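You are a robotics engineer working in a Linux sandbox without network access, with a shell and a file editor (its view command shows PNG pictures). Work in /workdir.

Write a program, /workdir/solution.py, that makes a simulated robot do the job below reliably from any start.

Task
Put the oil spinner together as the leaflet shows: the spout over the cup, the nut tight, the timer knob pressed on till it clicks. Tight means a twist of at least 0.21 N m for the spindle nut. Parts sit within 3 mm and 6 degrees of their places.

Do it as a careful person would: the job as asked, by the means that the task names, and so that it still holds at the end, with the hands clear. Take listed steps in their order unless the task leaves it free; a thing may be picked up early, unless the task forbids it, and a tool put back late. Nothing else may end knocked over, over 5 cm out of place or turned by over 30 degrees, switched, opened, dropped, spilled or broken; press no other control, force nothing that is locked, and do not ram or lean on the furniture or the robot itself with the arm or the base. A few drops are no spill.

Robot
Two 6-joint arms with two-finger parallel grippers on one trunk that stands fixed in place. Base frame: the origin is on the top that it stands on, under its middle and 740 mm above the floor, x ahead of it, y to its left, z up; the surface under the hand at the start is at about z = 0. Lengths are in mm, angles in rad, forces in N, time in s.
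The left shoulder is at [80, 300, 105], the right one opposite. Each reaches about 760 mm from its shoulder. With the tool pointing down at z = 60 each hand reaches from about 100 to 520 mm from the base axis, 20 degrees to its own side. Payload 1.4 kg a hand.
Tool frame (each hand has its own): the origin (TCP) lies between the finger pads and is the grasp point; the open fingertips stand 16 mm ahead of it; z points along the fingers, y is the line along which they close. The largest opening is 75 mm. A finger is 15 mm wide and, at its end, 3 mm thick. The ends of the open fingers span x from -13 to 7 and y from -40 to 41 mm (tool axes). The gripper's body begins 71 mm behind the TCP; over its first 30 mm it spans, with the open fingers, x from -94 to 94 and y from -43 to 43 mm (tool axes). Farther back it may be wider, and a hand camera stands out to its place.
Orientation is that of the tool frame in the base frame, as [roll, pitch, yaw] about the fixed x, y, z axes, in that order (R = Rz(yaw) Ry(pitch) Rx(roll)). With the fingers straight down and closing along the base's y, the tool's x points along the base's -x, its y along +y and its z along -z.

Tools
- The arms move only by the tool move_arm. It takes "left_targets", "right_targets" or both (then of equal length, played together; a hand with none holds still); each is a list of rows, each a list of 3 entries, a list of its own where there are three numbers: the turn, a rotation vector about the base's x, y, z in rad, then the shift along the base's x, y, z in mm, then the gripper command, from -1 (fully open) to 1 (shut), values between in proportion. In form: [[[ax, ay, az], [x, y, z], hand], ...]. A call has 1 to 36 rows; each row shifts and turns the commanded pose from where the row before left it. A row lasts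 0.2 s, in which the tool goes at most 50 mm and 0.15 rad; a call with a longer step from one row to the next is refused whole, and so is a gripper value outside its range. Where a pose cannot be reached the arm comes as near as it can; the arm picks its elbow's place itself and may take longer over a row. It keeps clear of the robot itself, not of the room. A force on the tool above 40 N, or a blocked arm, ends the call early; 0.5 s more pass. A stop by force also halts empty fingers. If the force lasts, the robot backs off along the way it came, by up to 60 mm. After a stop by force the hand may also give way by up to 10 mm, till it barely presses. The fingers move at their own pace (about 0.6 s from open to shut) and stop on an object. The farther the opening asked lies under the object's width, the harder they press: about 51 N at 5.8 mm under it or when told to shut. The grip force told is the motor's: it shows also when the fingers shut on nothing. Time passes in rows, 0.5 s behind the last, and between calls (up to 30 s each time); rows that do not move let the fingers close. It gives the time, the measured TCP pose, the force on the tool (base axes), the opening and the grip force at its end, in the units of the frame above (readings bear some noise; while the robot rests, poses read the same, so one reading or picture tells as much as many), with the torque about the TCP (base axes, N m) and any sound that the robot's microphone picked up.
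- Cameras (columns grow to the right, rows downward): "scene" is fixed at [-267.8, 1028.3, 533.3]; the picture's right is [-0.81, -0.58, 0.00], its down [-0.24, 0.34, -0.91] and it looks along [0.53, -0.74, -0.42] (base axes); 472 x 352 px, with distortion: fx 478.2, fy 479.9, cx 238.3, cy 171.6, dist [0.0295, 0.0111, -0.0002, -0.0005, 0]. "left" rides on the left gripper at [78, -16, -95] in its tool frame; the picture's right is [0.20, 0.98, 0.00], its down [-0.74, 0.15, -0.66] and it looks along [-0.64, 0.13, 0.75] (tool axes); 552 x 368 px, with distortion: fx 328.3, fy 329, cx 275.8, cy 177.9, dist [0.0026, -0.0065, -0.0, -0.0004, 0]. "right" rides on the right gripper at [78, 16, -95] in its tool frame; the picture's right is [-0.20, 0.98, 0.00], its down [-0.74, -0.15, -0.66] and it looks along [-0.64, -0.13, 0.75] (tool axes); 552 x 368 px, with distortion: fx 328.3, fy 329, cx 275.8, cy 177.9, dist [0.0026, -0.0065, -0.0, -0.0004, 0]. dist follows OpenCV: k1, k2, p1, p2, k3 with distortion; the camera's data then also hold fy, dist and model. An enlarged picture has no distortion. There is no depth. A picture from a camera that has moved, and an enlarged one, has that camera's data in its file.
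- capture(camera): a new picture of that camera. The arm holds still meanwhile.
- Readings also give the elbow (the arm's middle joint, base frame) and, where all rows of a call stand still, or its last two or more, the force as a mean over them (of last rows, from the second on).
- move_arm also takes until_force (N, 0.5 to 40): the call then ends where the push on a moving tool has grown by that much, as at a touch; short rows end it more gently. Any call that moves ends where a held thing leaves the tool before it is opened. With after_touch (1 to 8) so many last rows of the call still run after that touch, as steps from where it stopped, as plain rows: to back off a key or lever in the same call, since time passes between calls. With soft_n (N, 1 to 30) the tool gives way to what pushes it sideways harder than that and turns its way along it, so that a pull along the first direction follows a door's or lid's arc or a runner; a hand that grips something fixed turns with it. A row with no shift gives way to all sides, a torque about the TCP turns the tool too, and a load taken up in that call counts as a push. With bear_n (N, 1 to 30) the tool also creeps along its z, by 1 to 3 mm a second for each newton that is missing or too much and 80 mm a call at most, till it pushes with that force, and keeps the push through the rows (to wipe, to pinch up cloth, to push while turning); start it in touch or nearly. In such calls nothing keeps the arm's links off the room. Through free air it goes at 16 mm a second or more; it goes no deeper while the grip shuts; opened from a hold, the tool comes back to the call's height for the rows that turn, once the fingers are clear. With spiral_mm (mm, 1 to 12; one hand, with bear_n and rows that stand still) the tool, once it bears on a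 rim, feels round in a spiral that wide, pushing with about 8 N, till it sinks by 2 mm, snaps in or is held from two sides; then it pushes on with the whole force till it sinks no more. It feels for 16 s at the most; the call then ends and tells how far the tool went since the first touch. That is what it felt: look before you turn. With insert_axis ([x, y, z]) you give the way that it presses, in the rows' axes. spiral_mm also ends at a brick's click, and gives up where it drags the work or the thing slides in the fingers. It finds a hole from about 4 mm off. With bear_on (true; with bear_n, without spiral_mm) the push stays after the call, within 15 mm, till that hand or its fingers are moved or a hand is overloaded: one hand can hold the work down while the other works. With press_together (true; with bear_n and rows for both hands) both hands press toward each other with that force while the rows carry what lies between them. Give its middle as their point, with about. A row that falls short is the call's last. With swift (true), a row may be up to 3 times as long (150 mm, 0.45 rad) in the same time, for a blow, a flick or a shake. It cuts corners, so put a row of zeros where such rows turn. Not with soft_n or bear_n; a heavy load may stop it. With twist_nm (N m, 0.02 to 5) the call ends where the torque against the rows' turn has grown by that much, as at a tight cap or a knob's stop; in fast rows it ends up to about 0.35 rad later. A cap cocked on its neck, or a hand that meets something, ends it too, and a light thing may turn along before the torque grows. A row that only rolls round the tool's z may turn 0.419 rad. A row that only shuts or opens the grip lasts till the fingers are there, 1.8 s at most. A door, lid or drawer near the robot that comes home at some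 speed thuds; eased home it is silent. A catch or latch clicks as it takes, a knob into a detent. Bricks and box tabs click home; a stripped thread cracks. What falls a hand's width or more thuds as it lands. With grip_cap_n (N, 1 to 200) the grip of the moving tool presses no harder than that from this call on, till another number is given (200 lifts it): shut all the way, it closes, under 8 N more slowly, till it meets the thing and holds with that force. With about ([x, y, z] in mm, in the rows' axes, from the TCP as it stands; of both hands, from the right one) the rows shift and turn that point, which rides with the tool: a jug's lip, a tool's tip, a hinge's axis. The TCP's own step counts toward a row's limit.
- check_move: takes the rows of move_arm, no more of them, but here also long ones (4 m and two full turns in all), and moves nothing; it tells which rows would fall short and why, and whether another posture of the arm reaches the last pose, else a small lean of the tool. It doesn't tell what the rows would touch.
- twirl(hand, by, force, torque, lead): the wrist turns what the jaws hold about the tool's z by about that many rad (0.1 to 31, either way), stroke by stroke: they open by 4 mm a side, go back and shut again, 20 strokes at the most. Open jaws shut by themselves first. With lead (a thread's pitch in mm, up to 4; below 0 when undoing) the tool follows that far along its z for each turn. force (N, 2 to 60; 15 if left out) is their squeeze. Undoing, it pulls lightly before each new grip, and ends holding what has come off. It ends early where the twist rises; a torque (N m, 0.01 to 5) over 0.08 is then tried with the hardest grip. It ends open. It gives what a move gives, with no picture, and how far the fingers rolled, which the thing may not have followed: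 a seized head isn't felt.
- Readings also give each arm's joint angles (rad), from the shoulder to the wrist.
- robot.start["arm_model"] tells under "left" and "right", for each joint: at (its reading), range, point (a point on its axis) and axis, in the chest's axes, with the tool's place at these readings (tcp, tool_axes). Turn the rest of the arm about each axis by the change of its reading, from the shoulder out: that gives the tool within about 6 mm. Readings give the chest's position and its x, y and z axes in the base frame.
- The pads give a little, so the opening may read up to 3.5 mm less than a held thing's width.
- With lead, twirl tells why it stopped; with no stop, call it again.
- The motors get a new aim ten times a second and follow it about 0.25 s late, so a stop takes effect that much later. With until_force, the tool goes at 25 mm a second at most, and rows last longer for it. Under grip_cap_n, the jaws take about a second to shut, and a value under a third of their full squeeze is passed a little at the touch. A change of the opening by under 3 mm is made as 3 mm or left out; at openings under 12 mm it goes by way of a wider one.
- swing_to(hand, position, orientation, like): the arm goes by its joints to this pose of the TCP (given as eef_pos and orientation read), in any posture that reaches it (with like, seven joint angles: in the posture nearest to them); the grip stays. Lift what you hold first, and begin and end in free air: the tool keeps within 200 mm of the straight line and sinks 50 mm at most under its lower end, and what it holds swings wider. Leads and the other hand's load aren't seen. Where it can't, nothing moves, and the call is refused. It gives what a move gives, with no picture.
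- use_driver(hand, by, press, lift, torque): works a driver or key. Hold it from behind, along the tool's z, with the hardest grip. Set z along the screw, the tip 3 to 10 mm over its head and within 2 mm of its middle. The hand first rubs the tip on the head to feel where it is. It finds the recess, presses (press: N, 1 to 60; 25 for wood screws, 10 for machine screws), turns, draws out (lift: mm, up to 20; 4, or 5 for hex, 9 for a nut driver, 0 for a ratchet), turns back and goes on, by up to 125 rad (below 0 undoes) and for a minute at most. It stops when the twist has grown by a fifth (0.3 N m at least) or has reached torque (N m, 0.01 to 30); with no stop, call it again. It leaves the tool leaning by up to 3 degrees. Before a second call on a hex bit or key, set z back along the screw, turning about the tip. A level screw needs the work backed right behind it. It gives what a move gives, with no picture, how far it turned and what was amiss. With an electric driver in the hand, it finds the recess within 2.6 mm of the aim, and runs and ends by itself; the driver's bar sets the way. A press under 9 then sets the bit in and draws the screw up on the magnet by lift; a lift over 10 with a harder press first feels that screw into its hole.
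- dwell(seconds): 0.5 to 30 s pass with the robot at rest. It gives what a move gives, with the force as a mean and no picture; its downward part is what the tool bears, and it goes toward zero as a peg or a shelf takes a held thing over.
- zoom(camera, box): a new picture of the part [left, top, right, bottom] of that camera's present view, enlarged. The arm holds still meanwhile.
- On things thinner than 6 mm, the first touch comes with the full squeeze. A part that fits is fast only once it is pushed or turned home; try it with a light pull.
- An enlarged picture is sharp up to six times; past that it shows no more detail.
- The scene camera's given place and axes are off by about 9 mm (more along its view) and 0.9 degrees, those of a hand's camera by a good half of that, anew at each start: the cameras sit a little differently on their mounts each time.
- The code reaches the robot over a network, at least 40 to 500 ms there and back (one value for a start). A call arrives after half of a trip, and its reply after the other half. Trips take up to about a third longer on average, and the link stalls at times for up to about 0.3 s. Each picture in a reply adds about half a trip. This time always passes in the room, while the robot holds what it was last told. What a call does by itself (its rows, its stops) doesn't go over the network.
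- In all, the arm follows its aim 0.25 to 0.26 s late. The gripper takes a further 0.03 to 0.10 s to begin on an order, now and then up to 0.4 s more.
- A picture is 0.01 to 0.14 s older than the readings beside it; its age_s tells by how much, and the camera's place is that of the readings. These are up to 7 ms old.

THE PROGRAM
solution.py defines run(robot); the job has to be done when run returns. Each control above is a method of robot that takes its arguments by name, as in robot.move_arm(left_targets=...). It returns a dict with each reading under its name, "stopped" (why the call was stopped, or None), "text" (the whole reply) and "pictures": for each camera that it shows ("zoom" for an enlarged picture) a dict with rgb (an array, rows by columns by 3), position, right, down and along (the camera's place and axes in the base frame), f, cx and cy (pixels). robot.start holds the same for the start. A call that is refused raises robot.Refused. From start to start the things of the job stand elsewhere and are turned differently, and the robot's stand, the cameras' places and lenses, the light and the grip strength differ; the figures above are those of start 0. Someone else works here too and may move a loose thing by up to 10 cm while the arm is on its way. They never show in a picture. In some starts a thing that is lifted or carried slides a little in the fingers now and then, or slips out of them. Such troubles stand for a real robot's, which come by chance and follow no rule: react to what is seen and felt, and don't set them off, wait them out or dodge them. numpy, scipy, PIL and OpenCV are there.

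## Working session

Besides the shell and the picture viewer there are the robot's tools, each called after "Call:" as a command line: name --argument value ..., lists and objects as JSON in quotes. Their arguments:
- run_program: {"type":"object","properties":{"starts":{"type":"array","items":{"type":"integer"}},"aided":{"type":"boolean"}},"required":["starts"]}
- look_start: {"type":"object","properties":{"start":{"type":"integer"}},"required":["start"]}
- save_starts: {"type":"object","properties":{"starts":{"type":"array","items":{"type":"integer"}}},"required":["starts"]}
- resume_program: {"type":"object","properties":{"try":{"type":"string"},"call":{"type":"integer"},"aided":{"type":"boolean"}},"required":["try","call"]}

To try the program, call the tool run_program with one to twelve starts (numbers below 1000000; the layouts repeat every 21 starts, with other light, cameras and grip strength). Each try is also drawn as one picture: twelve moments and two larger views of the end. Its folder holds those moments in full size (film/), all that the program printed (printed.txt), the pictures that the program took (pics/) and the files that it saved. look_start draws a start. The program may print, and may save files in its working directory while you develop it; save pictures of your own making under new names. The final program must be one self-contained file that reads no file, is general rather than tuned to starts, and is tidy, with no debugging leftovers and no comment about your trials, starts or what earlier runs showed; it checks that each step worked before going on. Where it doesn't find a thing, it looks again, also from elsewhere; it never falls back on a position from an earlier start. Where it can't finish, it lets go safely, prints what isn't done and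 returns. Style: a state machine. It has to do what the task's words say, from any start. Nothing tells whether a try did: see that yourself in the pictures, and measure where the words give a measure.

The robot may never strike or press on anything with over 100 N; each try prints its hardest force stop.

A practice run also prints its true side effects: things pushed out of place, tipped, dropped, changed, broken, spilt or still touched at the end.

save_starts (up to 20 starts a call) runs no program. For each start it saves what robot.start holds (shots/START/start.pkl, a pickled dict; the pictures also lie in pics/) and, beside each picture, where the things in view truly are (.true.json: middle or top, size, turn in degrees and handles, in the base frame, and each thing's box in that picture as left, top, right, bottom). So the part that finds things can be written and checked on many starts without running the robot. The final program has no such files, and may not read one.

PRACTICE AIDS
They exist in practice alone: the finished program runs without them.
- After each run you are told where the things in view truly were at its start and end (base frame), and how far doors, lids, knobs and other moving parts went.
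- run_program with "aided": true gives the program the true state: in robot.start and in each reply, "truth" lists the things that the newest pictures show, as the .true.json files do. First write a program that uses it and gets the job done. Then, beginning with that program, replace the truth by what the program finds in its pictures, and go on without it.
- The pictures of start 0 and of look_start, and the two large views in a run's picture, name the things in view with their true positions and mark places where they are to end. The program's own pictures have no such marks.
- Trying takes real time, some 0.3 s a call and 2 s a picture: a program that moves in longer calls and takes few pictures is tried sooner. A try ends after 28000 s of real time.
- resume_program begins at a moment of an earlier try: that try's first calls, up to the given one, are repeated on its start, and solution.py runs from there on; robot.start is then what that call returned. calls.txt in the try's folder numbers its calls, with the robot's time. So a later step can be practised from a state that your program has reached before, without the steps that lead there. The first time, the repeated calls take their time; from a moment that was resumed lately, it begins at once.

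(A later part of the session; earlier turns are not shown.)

```bash
cd /workdir; cat dev/e_plan.py dev/z_dev.py dev/x.py lg.sh dev/ed.py
```

```text
# ---------------------------------------------------------------- planning

HEADINGS = np.arange(-180, 180, 6) * DEG
APPROACH = 42.0
LIFT = 40.0
ENOUGH = 7.0


@dataclass
class Plan:
    """A hand, its pose in the part's frame, and a resting place on the way (None: straight to the seat)."""
    hand: str
    grasp: np.ndarray
    rest: np.ndarray = None
    margin: float = 0.0


def seat_of(name):
    """A part's final pose in the spinner's frame; the drum's spout points to the cup."""
    return frame(SHAPES[name].seat, turn(2, PI))


def open_gap(name, slack):
    return min(SHAPES[name].grip_width + slack + (8 if name == "drum" else 0), FULL_GAP)


def grasps_of(name):
    """Tool poses in a part's frame, and their leans. Along a row they differ only by the part's symmetry."""
    shape = SHAPES[name]
    if name == "drum":
        lean, side, place = (a.reshape(-1, 1) for a in np.meshgrid(np.arange(40, 76, 5) * DEG, (1, -1), HEADINGS))
        pads = np.stack([shape.radius * np.cos(place), shape.radius * np.sin(place), shape.grip_height + 0 * place], -1)
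        return frame(pads, attitude(place + side * (PI / 2 + 0.04), lean)) @ frame(-PAD), lean[:, 0]
    lean, heading = np.meshgrid(np.arange(-55, 76, 5) * DEG, HEADINGS, indexing="ij")
    return frame(shape.grip_height * UP, attitude(heading, lean)) @ frame(-PAD), lean[:, 0]


def longest_run(flags):
    """The start and length of the longest stretch of true flags on a ring."""
    runs = [(np.argmin(np.append(np.roll(flags, -first), False)), first) for first in range(len(flags))]
    return max(runs)[::-1]


def roomiest(margins):
    """The index of a good margin on a ring that also has good neighbours."""
    return np.argmax(margins + gaussian_filter1d(margins.clip(0), 3, mode="wrap") * (margins > margins.max() - 3))


class Planner:
    """Chooses hands, grasps and resting places by the margin (mm) that they leave to obstacles and joint limits."""

    def __init__(self, world):
        self.world = world

    def margins(self, hand, name, ways, gap, ground):
        """The least margin over several arrays of tool poses."""
        joints = [self.world.solve(hand, tools) for tools in ways]
        margin = np.minimum(100 * np.min([joint_room(q) for q in joints], axis=0), 22.0)
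        for q in joints:
            fine = margin > 2
            margin[~fine] = 0
            if fine.any():
                free = self.world.clearance(hand, q[fine], gap, None, [name, OTHER[hand]], BOARD, ground - 9)
                margin[fine] = np.minimum(margin[fine], free)
        return margin

    def at_rest(self, hand, name, pose, grasps, own=True):
        """Margins for taking a part from a place, or for setting it down there."""
        tools, gap = pose @ grasps, open_gap(name, 16)
        margin = self.margins(hand, name, [tools, tools @ frame(-APPROACH * UP), shifted(tools, LIFT * UP)], gap,
                              min(pose[2, 3], BOARD))
        if not own:
            return margin
        points, radii = gripper_spheres(gap, self.world.mounts[hand])
        return np.minimum(margin, 3 * solid_distance(apply(grasps[:, 0], points), radii, SHAPES[name].solids)[:, None])

    def at_seat(self, hand, name, grasps):
        """Margins for lowering a part into its seat."""
        shape = SHAPES[name]
        tools = self.world.pose("base") @ seat_of(name) @ grasps
        rises = np.linspace(shape.fall, shape.hover + 8, 3)
        return self.margins(hand, name, [shifted(tools, rise * UP) for rise in rises], open_gap(name, 4), 6)

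    def later(self, name, work):
        """Does some planning work in the world as it will be when a part's turn comes."""
        now = self.world.snapshot()
        for earlier in ORDER[:ORDER.index(name)]:
            self.world.put(earlier, self.world.pose("base") @ seat_of(earlier), np.zeros(6), "base")
        result = work()
        self.world.restore(now)
        return result

    def seating_poses(self, hand, name):
        """The turns about its own axis with which the held part can be seated, and their margins."""
        spins = frame(rot=turn(2, np.zeros(1) if name == "drum" else HEADINGS))
        return seat_of(name) @ spins, self.at_seat(hand, name, spins @ inverse(self.world.poses[name]))

    def resting_poses(self, hand, name, rest):
        spins = frame(rot=turn(2, np.zeros(1) if name == "drum" else HEADINGS))
        return rest @ spins, self.at_rest(hand, name, rest, (spins @ inverse(self.world.poses[name]))[None], False)[0]

    def stroke(self, pose, hands=HANDS, leans=np.arange(20, 66, 5) * DEG):
        """The hand, lean and first and last heading of the longest clockwise sweep round the nut."""
        options = []
        for hand in hands:
            lean, heading = np.meshgrid(leans, HEADINGS, indexing="ij")
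            tools = frame(pose[:3, 3] + SHAPES["nut"].grip_height * UP, attitude(heading, lean)) @ frame(-PAD)
            margins = self.margins(hand, "nut", [tools, shifted(tools, 6 * UP)], open_gap("nut", 14), 6)
            for row, margin in zip(leans, margins):
                first, count = longest_run(margin > 6)
                span = min(count - 1, 24) * 6 * DEG
                middle = HEADINGS[first] + (count - 1) * 3 * DEG
                options.append((span - 0.5 * row, hand, row, middle + span / 2, middle - span / 2))
        return max(options)[1:]

    def resting_places(self, name, avoid=()):
        """Free poses where a part can be set down to be taken anew, the likelier ones first."""
        world, shape = self.world, SHAPES[name]
        here = world.position(name)
        places = block(np.arange(130, 480, 25), np.arange(-400, 440, 25), [BOARD / 2])
        places = places[np.argsort(np.hypot(places[:, 0] - 250, places[:, 1] - world.position("base")[1] / 2))]
        poses = frame(places)
        if name == "drum":
            places = here + block((0, -40), (0, -40, 40), [0])
            poses = frame(places[:, None], turn(2, np.arange(0, 360, 20) * DEG)).reshape(-1, 4, 4)
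        skins = apply(poses, shape.skin)
        free = np.min([np.linalg.norm(skins[..., :2] - root(hand)[:2], axis=-1).min(1) - 90 for hand in HANDS], axis=0)
        for other in world.poses:
            if other != name:
                local = apply(inverse(world.pose(other)), skins)
                free = np.minimum(free, solid_distance(local, np.zeros(len(shape.skin)), SHAPES[other].solids))
        for place in avoid:
            free[np.linalg.norm(poses[:, :2, 3] - place[:2], axis=1) < 20] = 0
        poses = poses[free > (12 if name == "drum" else 25)]
        return list(poses[:30] if name == "drum" else poses[:100:4])

    def ledges(self, name):
        """Raised places on the spinner from which the knob can be taken at a steep lean."""
        if name != "knob":
            return []
        corners = [[132, 15, 55], [132, -15, 55], [0, 0, SHAPES["lid"].seat[2] + SHAPES["lid"].height]]
        return [self.world.pose("base") @ frame(place) for place in corners[:2 + (self.world.carrier.get("lid") == "base")]]

    def plan(self, name, avoid=(), shunned=()):
        """The best way to bring a part nearer to its seat; None if there is none."""
        grasps, leans = grasps_of(name)
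        pose = self.world.pose(name)
        liking = -abs(leans / DEG - SHAPES[name].lean) * 0.08
        taking = {hand: self.at_rest(hand, name, pose, grasps) for hand in HANDS}
        seating = self.later(name, lambda: {hand: self.at_seat(hand, name, grasps).max(1) for hand in HANDS})
        for hand, grasp in shunned:
            taking[hand][np.linalg.norm(grasps[..., :3, :3] - grasp[:3, :3], axis=(-1, -2)) < 0.4] -= 4

        def best(leaving, rest):
            options = []
            for hand in HANDS:
                margin = np.minimum(taking[hand].max(1), leaving[hand])
                row = np.argmax(margin + liking * (margin > ENOUGH) - 9 * (margin <= ENOUGH))
                options.append(Plan(hand, grasps[row, roomiest(taking[hand][row])], rest, margin[row]))
            return max(options, key=lambda option: option.margin)

        choice = best(seating, None)
        if choice.margin > ENOUGH:
            return choice
        for rest in self.ledges(name) + self.resting_places(name, avoid):
            onward = self.later(name, lambda: max(np.minimum(self.at_rest(hand, name, rest, grasps).max(1),
                                                             seating[hand]).max() for hand in HANDS))
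            if onward > choice.margin + 1.5:
                option = best({hand: np.minimum(self.at_rest(hand, name, rest, grasps).max(1), 4 + onward)
                               for hand in HANDS}, rest)
                option.margin = min(option.margin, onward) - 1.5
                choice = max(choice, option, key=lambda plan: plan.margin)
            if choice.margin > min(11, max(row.max() for row in seating.values()) - 3):
                break
        return choice if choice.margin > 1.5 else None


# ======== dev wrapper
import pickle,signal,time,sys,traceback,os
np.set_printoptions(precision=1,suppress=True,linewidth=190)
class Spy:
    def __init__(s,robot):
        s.r=robot;s.start=robot.start;s.Refused=robot.Refused;s.log=[('start',{},robot.start)];s.n=0;s.truth={};s.t=0;s.real=0;s.note(robot.start)
    def note(s,r):
        s.t=r.get('time',s.t)
        for t in r.get('truth',[]): s.truth[t['name'].split()[-1]]=t
    def __getattr__(s,n):
        def f(**k):
            t=time.time();r=getattr(s.r,n)(**k);s.real+=time.time()-t;s.n+=1;s.note(r);s.log.append((n,k,r))
            extra=[l for l in r['text'].split('\n')[0:] if any(w in l for w in ('sound','heard','click','thud','crack','reach','stop'))]
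            if r.get('stopped') or extra: print(f'  #{s.n} {n} STOP',r.get('stopped'),extra)
            return r
        return f
DG=np.array([1,1,1,57.3,57.3,57.3])
def LOG(*a): print(*a)
def FORCE(arm): return f"F{np.array(arm.reply[arm.hand+'_contact_force'])} T{np.array(arm.reply[arm.hand+'_ft_torque'])*100}"
def save_job(job,state):
    plain=lambda o,skip:{k:v for k,v in vars(o).items() if k not in skip}
    d=dict(n=SPY.n,state=state,start=SPY.start,truth=SPY.truth,world=plain(job.world,()),arms={h:plain(a,('robot','world','rng')) for h,a in job.arms.items()},eyes=plain(job.eyes,('robot','world','arms','rng','blank')),job=plain(job,('robot','rng','world','arms','eyes','planner','plan')),plan=job.plan and vars(job.plan))
    for a in d['arms'].values(): a['reply']={k:v for k,v in a['reply'].items() if k!='pictures'}
    if SPY.n>30: pickle.dump(d,open(f'st{SPY.n:04d}_{state}.pkl','wb'))
def load_job(robot):
    import glob
    t=robot.start['time'];best=None
    for f in [g for r in RESUME for g in sorted(glob.glob(f'/workdir/runs/{r}.pkl'))]:
        d=pickle.load(open(f,'rb'));a=max(d['arms'].values(),key=lambda a:a['reply']['time'])['reply']
        e=abs(a['time']-t)*.1+sum(abs(np.array(a[h+'_eef_pos'])-robot.start[h+'_eef_pos']).sum() for h in HANDS) if 'left_eef_pos' in robot.start else abs(a['time']-t)
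        if best is None or e<best[0]: best=(e,d,f)
    e,d,f=best;print('RESUME',f,e)
    SPY.start=d['start'];SPY.n=d['n'];SPY.truth=d['truth'];SPY.log=[SPY.log[0]]*(d['n']+1);job=Job(SPY)
    vars(job.world).update(d['world']);vars(job.eyes).update(d['eyes']);vars(job).update(d['job']);job.plan=d['plan'] and Plan(**d['plan'])
    for h,a in job.arms.items(): vars(a).update(d['arms'][h])
    job.prepare=getattr(job,d['state']);return job
RESUME=[];SPY=None;JOB=[None];PICS=[]
def truthpose(t):
    n=t['name'].split()[-1];c=np.array(t['centre'],float);y=t['yaw']*DEG
    if n=='base': return frame([c[0],c[1],0],turn(2,y))@frame([10,0,0])
    c[2]-=t['size'][2]/2
    if n=='drum': return frame(c,turn(2,y+PI))@frame([-19,0,0])
    return frame(c)
def terr(w,name):
    if name not in SPY.truth or name not in w.poses: return ''
    T=truthpose(SPY.truth[name]);P=w.pose(name);e=(P[:3,3]+(P[:3,2]-UP)*SHAPES[name].height/2)-T[:3,3]
    return f'err {e} tilt {tilt_of(P)/DEG:.1f}/{SPY.truth[name]["tilt"]}'+(f' yaw {wrap(yaw_of(P)-yaw_of(T))/DEG:.1f}' if name in('base','drum') else '')
def overlay(pic,fit,col,txt):
    if not hasattr(pic,'im'): pic.im=(pic.rgb**.8*255).astype(np.uint8).copy();pic.k=0;pic.n=SPY.n
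    if fit:
        for u,wt in zip(pic.project(apply(fit.pose,fit.lines.points)),fit.weight): cv2.circle(pic.im,tuple(np.int32(u*8)),9,col if wt>.3 else (255,0,0),-1,cv2.LINE_AA,3)
    pic.k+=bool(txt) or pic.k==0;cv2.putText(pic.im,f'#{pic.n}{pic.hand[0]} '+txt,(4,368-16*pic.k+8),0,.5,(255,255,0),1,cv2.LINE_AA)
    cv2.imwrite(f'o{pic.n:03d}{pic.hand[0]}.jpg',pic.im[...,::-1])
_fm=fit_model;LAST=[None]
def fit_model(*a):
    LAST[0]=_fm(*a);return LAST[0]
def _wrap(cls,name,after):
    f=getattr(cls,name)
    def g(self,*a,**k):
        r=f(self,*a,**k);after(self,r,*a,**k);return r
    setattr(cls,name,g)
def fdesc(f): return 'none' if not f else f'q{f.quality:.2f} s{f.surprise:.0f} n{f.lines.count} '+'/'.join(f'{f.share(i)*10:.0f}' if (f.lines.which==i).any() else '-' for i in range(f.lines.which.max()+1))
def _tr(s,r,pic,name,*a,**k):
    if not LAST[0] or LAST[0].lines.count<16: return overlay(pic,None,0,'')
    if r and s.world.carrier[name] is None and name not in('base',JOB[0].part): return overlay(pic,LAST[0],(255,0,255),'')
    print(f'  #{SPY.n}{pic.hand[0]} {name}',fdesc(LAST[0]),'' if r else 'REJ',terr(s.world,name) if r else '');overlay(pic,LAST[0],(255,0,255) if r else (0,128,255),name+' '+fdesc(LAST[0]))
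_wrap(Eyes,'track',_tr)
def _ad(s,r,pic,name,fit): print(f'  #{SPY.n}{pic.hand[0]} NEW {name}',fdesc(fit),s.world.position(name),terr(s.world,name));overlay(pic,fit,(0,255,0),'new '+name+' '+fdesc(fit))
_wrap(Eyes,'adopt',_ad)
_wrap(Eyes,'calibrate_mount',lambda s,r,pic:print('  mount',pic.hand,fdesc(LAST[0]),s.world.state[s.world.slots[pic.hand]][MOUNT]*[1,1,1,57,57,57]) if SPY.n<12 else 0)
def _pic(s,r,*a,**k): PICS.append((SPY.n,r.hand,s.world.snapshot(),dict(s.world.joints),dict(s.world.gap)))
_wrap(Eyes,'capture',_pic);_wrap(Eyes,'zoom',_pic)
def _state(name):
    f=getattr(Job,name)
    def g(self):
        p=self.plan;print(f'== {name} {self.part} #{SPY.n} t{SPY.t:.0f}'+(f' {p.hand} lean {np.arctan2(-p.grasp[2,0],-p.grasp[2,2])/DEG:.0f} m{p.margin:.0f} rest {None if p.rest is None else p.rest[:3,3]}' if name=='fetch' else ''));save_job(self,name);return f(self)
    setattr(Job,name,g)
for _n in 'find_spinner survey choose fetch set_down carry lower screw press check recover finish'.split(): _state(_n)
_wrap(Eyes,'spot_spout',lambda s,r,*a:print('  spout',r))
class Watchdog(BaseException): pass
def _alarm(*a): raise Watchdog()
def run(robot):
    global SPY
    signal.signal(signal.SIGALRM,_alarm);signal.alarm(LIMIT);t0=time.time();SPY=Spy(robot);job=None
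    so=sys.stdout;sys.stdout=open('log.txt','w',buffering=1)
    try:
        job=JOB[0]=load_job(robot) if RESUME else Job(SPY);MAIN(job)
    except BaseException: traceback.print_exc(file=sys.stdout);so.write(traceback.format_exc()[-400:])
    signal.alarm(0)
    msg=f'real {time.time()-t0:.0f}s (robot {SPY.real:.0f}) cpu {time.process_time():.0f} calls {SPY.n} pics {len(PICS)}';print(msg);so.write(msg+'\n')
    for h in HANDS: print(h,'arm',job.world.state[job.world.slots[h]][:12]/DEG*10)
    sys.stdout=so;print('left to do',job.to_do,{k:v for k,v in job.troubles.items() if v})
    pickle.dump(dict(log=SPY.log,pics=PICS,mounts=job.world.mounts),open('log.pkl','wb'))
LIMIT=900
def MAIN(job): job.run()
LIMIT=1200
#!/bin/bash
# lg.sh run [from-pattern] : condensed log
f=$(ls -d /workdir/runs/$1)/log.txt
if [ -n "$2" ]; then sed -n "/$2/,/${3:-^real}/p" $f; else cat $f; fi | { if [ -z "$V" ]; then grep -v -E '^  #[0-9]+[lr] [a-z]+ q[0-9. sn/-]+ +(err.*)?$|^  mount|^gap'; else cat; fi; } | cut -c1-${W:-170}
def sub(f,a,b,n=1):
    s=open(f).read(); assert s.count(a)>=1,(f,a)
    if n==1: assert s.count(a)==1,(f,a,s.count(a))
    open(f,'w').write(s.replace(a,b))
def method(f,name,new):
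    """replace a method (4-space def) by new text"""
    import re
    s=open(f).read(); m=re.search(r'^    def '+name+r'\(.*?(?=^    (?:def |@|# ----)|^\S|\Z)',s,re.S|re.M); assert m,name
    tail=m.group(0)[len(m.group(0).rstrip('\n')):]
    open(f,'w').write(s[:m.start()]+new.strip('\n')+tail+s[m.end():])
```

```bash
cd /workdir; cat dev/f_task.py; ls; ls runs* tries* 2>/dev/null | head -50
```

```text
# ---------------------------------------------------------------- the job

MOST_TROUBLES = 7


class Job:
    """The state machine: each state is a method that gives the next one, or None at the end."""

    def __init__(self, robot):
        self.robot, self.rng = robot, np.random.default_rng(1)
        start = robot.start
        mounts = {}
        for hand in HANDS:
            shot = start["pictures"][hand]
            axes = Rotation.from_matrix(np.column_stack([shot["right"], shot["down"], shot["along"]])).as_matrix()
            mounts[hand] = inverse(tool_reading(hand, start)) @ frame(shot["position"], axes)
        self.world = World(mounts, {hand: joint_reading(hand, start) for hand in HANDS})
        self.arms = {hand: Arm(hand, robot, self.world, self.rng) for hand in HANDS}
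        self.eyes = Eyes(robot, self.world, self.arms, self.rng)
        self.planner = Planner(self.world)
        self.to_do = list(ORDER)
        self.troubles = dict.fromkeys(SHAPES, 0)
        self.shunned = {name: [] for name in SHAPES}
        self.part, self.plan, self.goal = "base", None, None
        self.knob_ready = False

    @property
    def arm(self):
        return self.arms[self.plan.hand]

    def run(self):
        state = self.prepare
        for _ in range(250):
            try:
                state = state()
            except (Trouble, self.robot.Refused) as trouble:
                print(f"{self.part}: {trouble}")
                self.troubles[self.part] += 1
                state = self.recover if self.troubles[self.part] < MOST_TROUBLES else None
            if state is None:
                break
        self.finish()

    # ---- states

    def prepare(self):
        """Lifts both hands straight up out of whatever stands near them, and feels their friction."""
        for hand, arm in self.arms.items():
            self.eyes.calibrate_mount(self.eyes.blank[hand])
            tool = arm.tool
            heading = np.arctan2(-tool[0, 1], tool[1, 1])
            way = ((max(tool[2, 3], 145), 6), (180, 14), (230, 27), (280, 38), (330, 50))
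            arm.follow(solve(hand, np.array([frame([*tool[:2, 3], z], attitude(heading, lean * DEG))
                                             for z, lean in way])), 25)
            arm.measure_friction()
        return self.find_spinner

    def find_spinner(self):
        """Finds the spinner and shows it to both cameras from several sides, which calibrates the arms."""
        eyes = self.eyes
        if not eyes.find(["base"], 10):
            raise Trouble("it is not to be seen")
        self.world.unexplored = SHAPES["drum"].height + 12
        for hand in sorted(HANDS, key=lambda hand: self.arms[hand].parked):
            self.arms[OTHER[hand]].park()
            apart = None
            for slopes in ((25, 50), (45, 85)):
                if eyes.view(hand, eyes.skin("base")[::5], (270, 420), slopes, apart=apart) is not None:
                    apart = self.world.camera(hand)[:3, 2]
                    picture = eyes.capture(hand)
                    eyes.calibrate_mount(picture)
                    eyes.track_all(picture)
        return self.survey

    def survey(self):
        if self.eyes.find(self.to_do, 24):
            self.world.unexplored = 55.0
        return self.choose

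    def choose(self):
        """Picks the next part, makes sure where it lies, and plans its way."""
        if not self.to_do:
            return None
        self.part = self.to_do[0]
        if self.part == "drum" and not self.knob_ready:
            # Beside the drum the knob may need a steeper grip than the table allows, so it waits on the timer box.
            plan = self.planner.plan("knob") if self.eyes.sure("knob") and self.troubles["knob"] < 3 else None
            self.knob_ready = plan is None or plan.rest is None
            self.part = "drum" if self.knob_ready else "knob"
        name, eyes = self.part, self.eyes
        if not eyes.find(["base", name], 12):
            raise Trouble("it is not to be seen")
        if name == "drum" and not eyes.find_spout():
            raise Trouble("its spout is not to be seen")
        self.make_plan()
        before = self.world.pose(name)
        self.arms[OTHER[self.plan.hand]].park()
        self.arm.open()
        size = SHAPES[name].footprint
        if eyes.view(self.plan.hand, eyes.skin(name), (170 + size, 280 + 1.5 * size), (40, 85)) is not None:
            if name not in eyes.look(self.plan.hand):
                self.lose("it is no longer where it lay")
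        if np.linalg.norm(to_twist(inverse(before) @ self.world.pose(name)) * [1, 1, 1, 60, 60, 0]) > 5:
            self.make_plan()
            self.arms[OTHER[self.plan.hand]].park()
        return self.fetch

    def fetch(self):
        """Closes in on the part under the camera's eye, grips it and lifts it."""
        name, arm, world, shape = self.part, self.arm, self.world, SHAPES[self.part]
        arm.open(open_gap(name, 16))
        arm.go(world.pose(name) @ self.plan.grasp @ frame(-APPROACH * UP))
        for back in (APPROACH, 14, 0):
            if back < APPROACH:
                arm.settle(world.pose(name) @ self.plan.grasp @ frame(-back * UP), 1.5)
            if name not in self.eyes.look(arm.hand) and back:
                self.lose("it is no longer where it lay")
        arm.settle(world.pose(name) @ self.plan.grasp, 0.9)
        arm.close(shape.squeeze)
        world.hand_over(name, arm.hand)
        world.loosen(name, spread(2, 3))
        self.check_grip()
        self.lift()
        self.check_grip()
        if name not in self.eyes.look(arm.hand):
            world.loosen(name, spread(5, 8))
            if name not in self.eyes.look(arm.hand) and name == "drum":
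                self.lose("it did not come along")
        return self.carry if self.plan.rest is None else self.set_down

    def set_down(self):
        """Puts the part on a resting place, from where it can be taken in a better way."""
        name, arm, world = self.part, self.arm, self.world
        rest = self.plan.rest
        on_spinner = rest[2, 3] > 2 * BOARD
        poses, margins = self.planner.resting_poses(arm.hand, name, rest)
        if margins.max() <= 0:
            raise Trouble("the arm cannot set it down there")
        self.goal = inverse(world.pose("base")) @ poses[roomiest(margins)]
        if on_spinner:
            self.approach(LIFT / 2)
            self.align(LIFT / 2, 1.2)
        else:
            arm.go(self.tool_for(LIFT))
            self.check_grip()
            self.eyes.look(arm.hand)
        arm.settle(self.tool_for(3 if on_spinner else 9), 1.2)
        self.touch_down(5 if on_spinner else 18)
        self.release(None, 16)
        world.loosen(name, spread(2, 1))
        return self.choose

    def carry(self):
        """Brings the part over its seat and lines it up there."""
        name, arm, world, shape = self.part, self.arm, self.world, SHAPES[self.part]
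        poses, margins = self.planner.seating_poses(arm.hand, name)
        if margins.max() <= 0:
            raise Trouble("it cannot be seated as it is held")
        self.goal = poses[roomiest(margins)]
        self.approach(shape.hover)
        self.align(shape.hover, 0.7)
        return self.lower

    def lower(self):
        """Lowers the part onto its seat, or as far down the spindle as the fingers reach."""
        name, arm, shape = self.part, self.arm, SHAPES[self.part]
        if name == "drum":
            self.descend(32)
            self.align(32, 0.8)
        elif shape.hover > 40:
            self.descend(shape.hover - HOVER - 12)
            self.watch()
        rises = np.arange(0, shape.fall + 1)
        joints = arm.solve(np.array([self.tool_for(rise) for rise in rises]))
        free = self.world.clearance(arm.hand, joints, open_gap(name, 8), ignore=["base"])
        rise = rises[np.argmax(np.append(free[:-1] > 5, True))]
        if rise:
            self.descend(rise)
        else:
            self.descend(shape.hover - HOVER if name in ("nut", "knob") else 8)
            self.touch_down(self.miss(0)[2] + 5)
        self.watch()
        LOG("lowered", self.miss(0) * DG)
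        if name == "nut":
            return self.screw
        if name == "knob":
            return self.press
        self.release("base", 8 if shape.fall else 14, min(shape.hover, 60) if name == "drum" else shape.hover)
        return self.check

    def screw(self):
        return None

    def press(self):
        return None

    def check(self):
        """Makes sure that the part sits in its place."""
        name, world, eyes = self.part, self.world, self.eyes
        shape = SHAPES[name]
        seat = frame(shape.seat, self.goal[:3, :3])
        world.put(name, world.pose("base") @ seat, spread([2, 2, 4], 2.5), "base")
        top = apply(world.pose(name), lathe((shape.radius, shape.height + 2), steps=12))
        seen = False
        for hand in (self.plan.hand, OTHER[self.plan.hand], self.plan.hand):
            if hand != self.plan.hand or seen:
                self.arms[OTHER[hand]].park()
            if eyes.view(hand, top, (200 + shape.radius, 340 + shape.radius), (35, 80)) is not None:
                seen |= name in eyes.look(hand, top, 60)
            miss = to_twist(inverse(seat) @ world.poses[name])
            LOG("CHECK", name, seen, miss * DG)
            if seen and np.linalg.norm(miss[:3]) < 6 and np.linalg.norm(miss[3:6 if name == "drum" else 5]) < 4.5 * DEG:
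                self.to_do.remove(name)
                return self.choose
        if not seen:
            world.hand_over(name, None)
            self.lose("it is not to be seen in its place")
        raise Trouble("it does not sit right")

    def recover(self):
        """After a trouble: tries again with a part that is still in the fingers, else frees the hands."""
        name, world = self.part, self.world
        held = world.carrier.get(name) in HANDS
        over_seat = held and np.linalg.norm((inverse(world.pose("base")) @ world.pose(name))[:2, 3] - SHAPES[name].seat[:2]) < 12
        if held and self.in_fingers():
            self.lift()
            if self.troubles[name] % 3 == 0:
                self.plan.rest = self.planner.resting_places(name)[0]
            return self.carry if self.plan.rest is None else self.set_down
        if held:
            world.hand_over(name, None)
            self.eyes.evidence[name] = 0.0
        for arm in self.arms.values():
            arm.open(min(arm.gap + 20, FULL_GAP))
            arm.withdraw()
        return self.check if over_seat else self.choose

    def finish(self):
        """Takes the hands clear, and tells how things stand."""
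        for arm in self.arms.values():
            try:
                arm.open(min(arm.gap + 20, FULL_GAP))
                arm.withdraw()
                arm.park()
            except (Trouble, self.robot.Refused) as trouble:
                print(trouble)
        print("Not done: " + ", ".join(self.to_do) if self.to_do else "The oil spinner is put together.")

    # ---- steps within states

    def make_plan(self):
        self.plan = self.planner.plan(self.part, shunned=self.shunned[self.part])
        if self.plan is None:
            raise Trouble("no arm can bring it to its place")

    def lose(self, why):
        self.eyes.evidence[self.part] = 0.0
        raise Trouble(why)

    def in_fingers(self):
        LOG("gap", self.arm.gap, self.arm.reply[self.arm.hand + "_gripper_force"])
        if self.part == "drum":
            return self.arm.gap < 7 and self.eyes.sure("drum")
        return abs(self.arm.gap - SHAPES[self.part].grip_width + 1.5) < 6

    def check_grip(self):
        if not self.in_fingers():
            self.lose("it is not in the fingers")

    def lift(self):
        """Raises the held part off what it stands on, or off the spindle."""
        shape = SHAPES[self.part]
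        away = (inverse(self.world.pose("base")) @ self.world.pose(self.part))[:3, 3] - shape.seat
        rise = shape.hover - away[2] if np.linalg.norm(away[:2]) < 12 else LIFT * (away[2] + shape.seat[2] < 70)
        if rise > 3:
            self.arm.line(shifted(self.arm.tool, rise * UP), 10)

    def approach(self, rise):
        """Brings the part to some height over its goal, once a camera has shown the spinner to be where it was."""
        arm, world = self.arm, self.world
        outward = world.pose("base")[:3, 0] * np.sign(round(self.goal[0, 3]))
        for ups in ((70, 50, 30, 15, 0), (0, 8, 20))[int(self.goal[2, 3] + rise > SPINDLE_TOP):]:
            standoffs = np.array([shifted(self.tool_for(rise + up), out * outward) for up in ups for out in (0, 15)])
            joints = arm.solve(standoffs)
            free = np.minimum(world.clearance(arm.hand, joints, held=arm.held()), 500 * joint_room(joints))
            if not arm.travel(joints[free.clip(None, 20).argmax()]):
                self.arms[OTHER[arm.hand]].park()
                arm.go(standoffs[free.argmax()])
            self.check_grip()
            world.loosen(self.part, spread(1, 1.5))
            if "base" not in self.eyes.look(arm.hand):
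                self.find_base()
        self.observe()

    def find_base(self):
        self.eyes.evidence["base"] = min(self.eyes.evidence["base"], 0.7)
        if not self.eyes.find(["base"], 10):
            raise Trouble("the spinner is not to be seen")

    def tool_for(self, rise):
        """The tool's pose that holds the part at some height over its goal."""
        return self.world.pose("base") @ shifted(self.goal, rise * UP) @ inverse(self.world.poses[self.part])

    def miss(self, rise):
        """How far the part is from that pose, as a twist in the spinner's axes."""
        now, wanted = inverse(self.world.pose("base")) @ self.world.pose(self.part), shifted(self.goal, rise * UP)
        return np.concatenate([now[:3, 3] - wanted[:3, 3], Rotation.from_matrix(now[:3, :3] @ wanted[:3, :3].T).as_rotvec()])

    def work_points(self):
        """Points on the part and on what it is about to meet."""
        shape, base = SHAPES[self.part], self.world.pose("base")
        entry = apply(base @ self.goal, lathe((6, shape.entry - shape.seat[2] - 2), steps=12))
        return np.vstack([self.eyes.skin(self.part)[::2], apply(base @ self.goal, shape.skin[::4]), entry])

    def observe(self, apart=None):
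        """Sends the free hand to watch the work from the side."""
        size = SHAPES[self.part].footprint
        if apart is None:
            apart = self.world.position(self.part) - self.world.camera(self.plan.hand)[:3, 3]
        self.eyes.view(OTHER[self.plan.hand], self.work_points(), (190 + 1.5 * size, 330 + 1.5 * size), (5, 45),
                       apart=apart / np.linalg.norm(apart), margin=30)
        self.watch()

    def watch(self):
        """Looks at the work with both cameras; gives the names of what was seen."""
        return {*self.eyes.look(OTHER[self.plan.hand], self.work_points(), 25), *self.eyes.look(self.plan.hand)}

    def align(self, rise, tolerance):
        """Corrects the held part's pose until the cameras show it straight over its goal."""
        for attempt in range(6):
            self.arm.settle(self.tool_for(rise), 0.7 * tolerance, 12)
            seen = self.watch()
            if not self.eyes.sure("base"):
                raise Trouble("the spinner is no longer where it stood")
            if self.part not in seen:
                self.world.loosen(self.part, spread(3, 4))
                continue
            miss = self.miss(rise)
            doubt = np.sqrt(np.linalg.eigvalsh(self.world.expect("base", self.part)[1][:2, :2]).max())
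            LOG("align", miss * DG, f"doubt {doubt:.2f}")
            if doubt > 0.7 and attempt in (0, 2):
                self.observe(self.world.camera(OTHER[self.plan.hand])[:3, 2])
            elif (np.linalg.norm(miss[:2]) < tolerance * (1 + attempt / 5)
                  and np.linalg.norm(miss[3:6 if self.part == "drum" else 5]) < (1.4 + attempt / 4) * tolerance * DEG):
                return
        raise Trouble("it does not line up")

    def descend(self, rise):
        self.arm.line(self.tool_for(rise), 7)
        lag = self.miss(rise)[2]
        LOG("descend", rise, self.miss(rise) * DG, FORCE(self.arm))
        if lag > 5:
            raise Trouble("it does not go down")

    def touch_down(self, depth):
        """Lowers the hand in small steps until what it holds is borne from below, by depth at most."""
        arm, start = self.arm, self.arm.tool
        for step in np.arange(2.5, depth + 2.4, 2.5):
            arm.line(shifted(start, -step * UP), 5)
            lag = arm.tool[2, 3] - start[2, 3] + step
            LOG("touch", step, f"lag {lag:.1f}", self.miss(0) * DG, FORCE(self.arm))
            if lag > 2.5:
                return True
        return False

    def release(self, carrier, slack, rise=None):
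        name, arm = self.part, self.arm
        above = None if rise is None else self.tool_for(rise)
        arm.open(open_gap(name, slack))
        self.world.hand_over(name, carrier)
        if above is not None:
            arm.line(above, 12)
        arm.withdraw()
__pycache__
dev
lg.sh
m1.png
m2.png
mk.sh
mont.py
pics
runs
shots
solution.py
start0
runs:
002_start6
003_start18
004_start18
005_start0
005_start17
006_start0
006_start17
007_start18
008_start18
009_start0
009_start17
010_start0
010_start17
010_start3
011_start1
011_start10
011_start13
011_start2
011_start5
011_start6
011_start7
011_start8
012_start2
012_start8
013_start0
013_start17
013_start3
013_start8
014_start17
014_start8
015_start8
```

```bash
cd /workdir; ls runs/013_start8 | head -30; ls runs/013_start8/film; cat dev/x1.py; ./lg.sh 013_start8 | head -150
```

```text
calls.txt
film
film.png
log.pkl
log.txt
o011l.jpg
o013l.jpg
o015l.jpg
o017l.jpg
o020r.jpg
o022r.jpg
o025l.jpg
o027l.jpg
o029l.jpg
o031l.jpg
o034r.jpg
o036r.jpg
o038r.jpg
o040r.jpg
o043l.jpg
o045l.jpg
o047l.jpg
o050l.jpg
o054l.jpg
o059l.jpg
o066l.jpg
o068l.jpg
o070l.jpg
o072r.jpg
o074r.jpg
00_0s.png
01_25s.png
02_55s.png
03_93s.png
04_128s.png
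05_159s.png
06_200s.png
07_252s.png
08_311s.png
09_435s.png
10_536s.png
11_629s.png
LIMIT=500
def MAIN(job):
    job.prepare();rng=np.random.default_rng(int(SPY.start['left_eef_pos'][0]*10));rec=[]
    for a in job.arms.values(): a.follow(a.home[None])
    for it in range(4000):
        if len(rec)>=260: break
        h=HANDS[len(rec)%2];a=job.arms[h]
        ang=rng.uniform(-1.9,1.9);d=np.array([np.cos(ang),np.sin(ang),0]);R=attitude(ang+rng.uniform(-2,2),rng.uniform(-55,75)*DEG)
        z=rng.choice([15,25,50,120,200,300]);far=rng.uniform(260,330)
        P=frame(root(h)*[1,1,0]+np.linspace(far,far-168,22)[:,None]*d+[0,0,z],R);Q=solve(h,P)
        ok=joint_room(Q)>.03
        if not ok[:9].all(): continue
        Q=Q[:np.argmin(np.append(ok,False))]
        if abs(np.diff(Q,axis=0)).max()>.3: continue
        Q=np.vstack([np.linspace(a.command,Q[0],14)[:-1],Q]);sp,sh=steps_of(forward(h,Q))
        try: r=job.robot.check_move(**{h+'_targets':[[s.tolist(),t.tolist(),-1] for s,t in zip(sp,sh)]})
        except job.robot.Refused as e: continue
        rec.append((h,Q,r['text']))
    pickle.dump(rec,open('rec.pkl','wb'))
== find_spinner base #6 t15
  #11l NEW base q0.63 s5 n124 7/8/6/4/6/3/-/5 [372.9 160.3   0. ] err [ 2.9 -9.7  0. ] tilt 0.0/0 yaw -3.9
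== survey base #22 t55
  #25l NEW drum q0.69 s1 n137 7/8/6 [438.9 470.    3.5] err [ 1.7 -7.1 -4.5] tilt 0.2/0 yaw -81.8
  #25l NEW seal q0.79 s1 n58 9/5 [211.8 374.    2.9] err [-1.2 -2.1 -5.1] tilt 0.4/0
  #27l NEW hub q0.81 s4 n43 9/5 [ 95.8 445.2  -3.7] err [-2.2  1.5 -3.7] tilt 2.2/0
  #27l NEW knob q0.74 s1 n36 6/9 [216.5 488.3   4.6] err [-0.2  0.5 -3.9] tilt 4.4/0
  #29l base q0.36 s2 n33 4/-/-/-/-/-/2 REJ 
  #34r NEW basket q0.75 s0 n164 7/8/6/8 [191.8 -94.9   4.4] err [-2.8 -0.3 -3.6] tilt 1.2/0
  #34r NEW lid q0.67 s1 n97 9/8/6 [ 489.1 -181.9    4. ] err [-0.4 -1.1 -4. ] tilt 0.9/0
  #38r NEW nut q0.75 s1 n25 7/-/8 [ 189.7 -219.3    2.5] err [-3.1 -0.6 -5.5] tilt 1.7/0
  #43l NEW cup q0.77 s1 n74 7/9 [222.9 606.2   3.6] err [ 5.9  6.6 -4.4] tilt 0.8/0
== choose base #45 t119
== fetch cup #47 t123 left lean 45 m15 rest None
== carry cup #66 t150
  #70l base q0.37 s3 n65 3/-/-/-/3/-/6/6 REJ 
  #75l base q0.32 s4 n67 2/-/-/-/5/-/6/6 REJ 
  #81l base q0.30 s6 n66 2/-/-/-/3/-/6/5 REJ 
align [0.8 2.1 0.4 0.4 0.4 0.7] doubt 1.02
  #83r base q0.37 s1 n41 2/-/-/-/-/-/6/8 REJ 
  #84l base q0.27 s6 n67 1/-/-/-/3/-/5/6 REJ 
  #89r base q0.37 s1 n37 2/-/-/-/-/-/7/7 REJ 
  #90l base q0.28 s5 n68 2/-/-/-/0/-/6/6 REJ 
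align [-0.7  2.1  0.2  0.6  0.2 -1.4] doubt 1.07
  #95r base q0.34 s0 n40 1/-/-/-/-/-/6/9 REJ 
  #95r cup q0.26 s1 n47 4/0 REJ 
  #96l base q0.25 s5 n55 1/-/-/-/1/-/6/6 REJ 
  #96l cup q0.21 s2 n92 2/2 REJ 
  #101r base q0.35 s0 n40 1/-/-/-/-/-/6/9 REJ 
  #102l base q0.26 s5 n58 1/-/-/-/0/-/6/6 REJ 
  #102l cup q0.16 s2 n78 0/3 REJ 
align [11.3 -8.5 -7.2 -4.6 -3.5 -0. ] doubt 1.63
  #107r base q0.34 s0 n40 1/-/-/-/-/-/6/9 REJ 
  #107r cup q0.26 s11 n51 2/4 REJ 
  #108l base q0.23 s2 n60 1/-/-/-/1/-/6/6 REJ 
  #108l cup q0.36 s15 n83 4/4 REJ 
  #113r base q0.34 s0 n40 1/-/-/-/-/-/6/9 REJ 
  #114l base q0.25 s5 n44 2/-/-/-/-/-/-/6 REJ 
align [-4.1 26.9 -3.4 10.  -8.5  8. ] doubt 0.96
cup: it does not line up
== recover cup #114 t214
== carry cup #115 t217
  #119l base q0.42 s2 n108 1/-/6/-/4/-/5/4 REJ 
  #119l lid q0.32 s3 n34 3/6/2 REJ 
  #124l lid q0.33 s2 n31 3/7/2 REJ 
align [ 0.9 -2.   0.6 -0.4 -0.2 -0.4] doubt 0.38
align [ 1.6 -4.3 -1.1 -0.5 -0.3 -1.6] doubt 0.35
align [ 0.6 -1.5  0.9 -0.2 -0.1 -0.3] doubt 0.32
align [ 0.7 -2.2 -0.4 -0.4 -0.1 -0.1] doubt 0.31
  #154l base q0.41 s1 n86 2/-/8/-/3/-/4/6 REJ 
align [ 0.3  0.7  0.6 -0.1  0.   0.4] doubt 0.38
== lower cup #154 t265
descend 8 [-0.4  1.4 -0.2  0.1  0.1  0.4] F[0.3 0.3 0.7] T[2. 2. 7.]
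touch 2.5 lag 1.7 [-0.4  1.5  7.   0.1  0.1  0.4] F[ 0.1 -0.7  1.7] T[-1.  9.  6.]
touch 5.0 lag 1.8 [ 3.4  2.1  4.8  0.4 -1.   0.3] F[0.6 0.6 4.8] T[ 2.  0. -1.]
touch 7.5 lag -1.0 [ 5.  -0.7 -0.6 -0.1 -1.   0.3] F[-0.1  0.   3. ] T[-6.  4. -1.]
touch 10.0 lag 0.9 [ 0.6 -0.7 -1.3 -0.2 -0.4  0.6] F[-3.2 -1.3  0.6] T[-7.  8. -3.]
touch 12.5 lag 1.2 [ 1.4  0.7 -3.5  0.1  0.2 -0. ] F[-0.8  1.1  6.7] T[-6.  5.  1.]
touch 15.0 lag 2.9 [ 0.3  0.9 -4.3  0.2 -0.   0.3] F[-1.7 -0.4  6.8] T[-2. 12.  0.]
  #163l base q0.41 s9 n82 3/-/8/-/3/-/5/5 REJ 
  #163l cup q0.26 s2 n84 4/1 REJ 
lowered [ 0.1  3.3 -2.1  0.7  0.  -0. ]
== check cup #166 t283
  #168l base q0.42 s1 n55 4/-/-/-/5/-/4/5 REJ 
CHECK cup True [-0.2 -0.5  2.6 -0.3  0.5 -0.1]
== choose cup #168 t285
  spout True
== fetch drum #174 t299 left lean 45 m16 rest None
== carry drum #187 t320
  #193r cup q0.27 s0 n18 2/3 REJ 
  #199r cup q0.26 s0 n18 2/3 REJ 
align [ 1.  -0.6  2.5  0.5 -0.2 -0.5] doubt 1.13
align [ 1.2 -1.1  0.7 -0.  -0.2 -0.3] doubt 0.66
align [ 0.  -0.7  1.  -0.  -0.1  0.2] doubt 0.66
== lower drum #215 t362
descend 32 [-0.5 -0.5 -1.2 -0.   0.3 -0. ] F[ 1.  -0.3 -1.7] T[-25.  19.   1.]
align [ 0.6 -2.5 -2.2 -0.3 -0.2  0.4] doubt 0.55
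align [-0.7  0.7 -1.   0.   0.1  0.7] doubt 0.50
align [ 0.6 -0.7 -1.8 -0.5  0.1  0.1] doubt 0.46
descend 8 [-0.  -0.1  0.3 -0.2  0.2  0. ] F[ 2.8 -0.6 -2. ] T[-24.  24.  -3.]
touch 2.5 lag 0.0 [ 0.7 -0.1  5.8 -0.1  0.2 -0.1] F[ 0.6 -1.  -2. ] T[-27.  23.   0.]
touch 5.0 lag 1.1 [-1.6  0.6  4.5  0.2  0.1  0.1] F[ 0.6 -2.  -1.3] T[-19.  25.  13.]
touch 7.5 lag 2.6 [ 0.4  0.1  3.2  0.1 -0.   0.1] F[ 0.2  1.  -1. ] T[-8. 23. 12.]
lowered [-0.2 -0.3  2.2 -0.   0.   0.2]
== check drum #240 t398
CHECK drum True [-0.4 -0.6 -5.3  1.6  0.1 -3.1]
== choose drum #242 t404
== fetch seal #246 t413 left lean 25 m11 rest None
  #249l knob q0.19 s0 n50 2/3 REJ 
  #254l knob q0.28 s0 n54 2/3 REJ 
  #259l knob q0.35 s0 n56 2/6 REJ 
== carry seal #266 t442
  #270r seal q0.89 s30 n30 9 REJ 
align [ 1.1 -1.4 -0.4 -1.2 -0.9  0.5] doubt 0.20
align [-3.2 -1.6 -0.4 -0.3  0.3  0.6] doubt 0.19
align [-1.3 -0.6 -1.8 -0.3  0.3  0.5] doubt 0.18
align [-1.  -2.5 -1.6 -0.6  0.1 -0.1] doubt 0.19
align [ 1.6  0.9  2.8  0.4 -0.4 -0.2] doubt 0.18
align [ 2.   1.8  2.   0.3 -0.3 -1.3] doubt 0.18
seal: it does not line up
== recover seal #307 t494
== carry seal #307 t494
align [-0.6 -3.1 -1.4 -0.3  0.1  0.5] doubt 0.19
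align [ 0.   0.3 -1.9  0.  -0.  -0.5] doubt 0.18
== lower seal #324 t513
descend 104.0 [-0.3  0.8  0.5  0.2 -0.   0.2] F[1.7 0.  1.6] T[-1.  7.  0.]
descend 24 [ 0.3 -1.1  0.8  0.2 -0.1 -0.2] F[1.6 0.5 1.8] T[-2.  2. -5.]
lowered [ 0.4 -1.1 24.8  0.2 -0.2 -0.3]
== check seal #332 t527
CHECK seal True [-0.4  0.7  1.7 -0.4 -0.1 -0.3]
== choose seal #334 t531
== fetch hub #338 t541 left lean 25 m12 rest None
  #343 move_arm STOP None ["left hand out of reach, approached as far as the arm can: row 2 (row 2: the arm would meet the robot's body; short by 3.0 mm and 0.017 rad)"]
hub: the left arm stopped: out of reach
== recover hub #343 t547
== choose hub #345 t550
== fetch hub #347 t553 left lean 25 m12 rest None
  #352 move_arm STOP None ["left hand out of reach, approached as far as the arm can: row 1 (row 1: the arm would meet the robot's body; short by 8.0 mm and 0.052 rad)"]
hub: the left arm stopped: out of reach
== recover hub #352 t559
== choose hub #354 t562
== fetch hub #356 t564 left lean 25 m12 rest None
  #361 move_arm STOP None ["left hand out of reach, approached as far as the arm can: row 1 (row 1: the arm would meet the robot's body; short by 7.0 mm and 0.035 rad)"]
hub: the left arm stopped: out of reach
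== recover hub #361 t571
== choose hub #363 t574
== fetch hub #365 t576 left lean 25 m12 rest None
  #370 move_arm STOP None ["left hand out of reach, approached as far as the arm can: row 1 (row 1: the arm would meet the robot's body; short by 7.0 mm and 0.035 rad)"]
hub: the left arm stopped: out of reach
== recover hub #370 t583
== choose hub #372 t586
== fetch hub #374 t588 left lean 25 m12 rest None
  #381 move_arm STOP None ["left hand out of reach, approached as far as the arm can: row 1 (row 1: the arm would meet the robot's body; short by 4.0 mm and 0.0 rad)"]
hub: the left arm stopped: out of reach
== recover hub #381 t597
== choose hub #383 t600
== fetch hub #385 t602 left lean 25 m12 rest None
  #390 move_arm STOP None ["left hand out of reach, approached as far as the arm can: row 1 (row 1: the arm would meet the robot's body; short by 7.0 mm and 0.017 rad)"]
hub: the left arm stopped: out of reach
== recover hub #390 t609
== choose hub #392 t612
== fetch hub #394 t614 left lean 25 m12 rest None
  #399 move_arm STOP None ["left hand out of reach, approached as far as the arm can: row 2 (row 2: the arm would meet the robot's body; short by 4.0 mm and 0.017 rad)"]
hub: the left arm stopped: out of reach
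== finish hub #399 t622
  #402 move_arm STOP None ['left hand out of reach, approached as far as the arm can: row 18 (row 18: joint 4 at its end (1 is at the shoulder); short by 13.0 mm and 0.07
the left arm stopped: out of reach
Not done: hub, basket, nut, lid, knob
real 485s (robot 440) cpu 45 calls 402 pics 133
left arm [-9.4  0.3 -2.4 45.2 20.7 52.   0.   0.6  0.7 -1.6  1.  -0.5]
```

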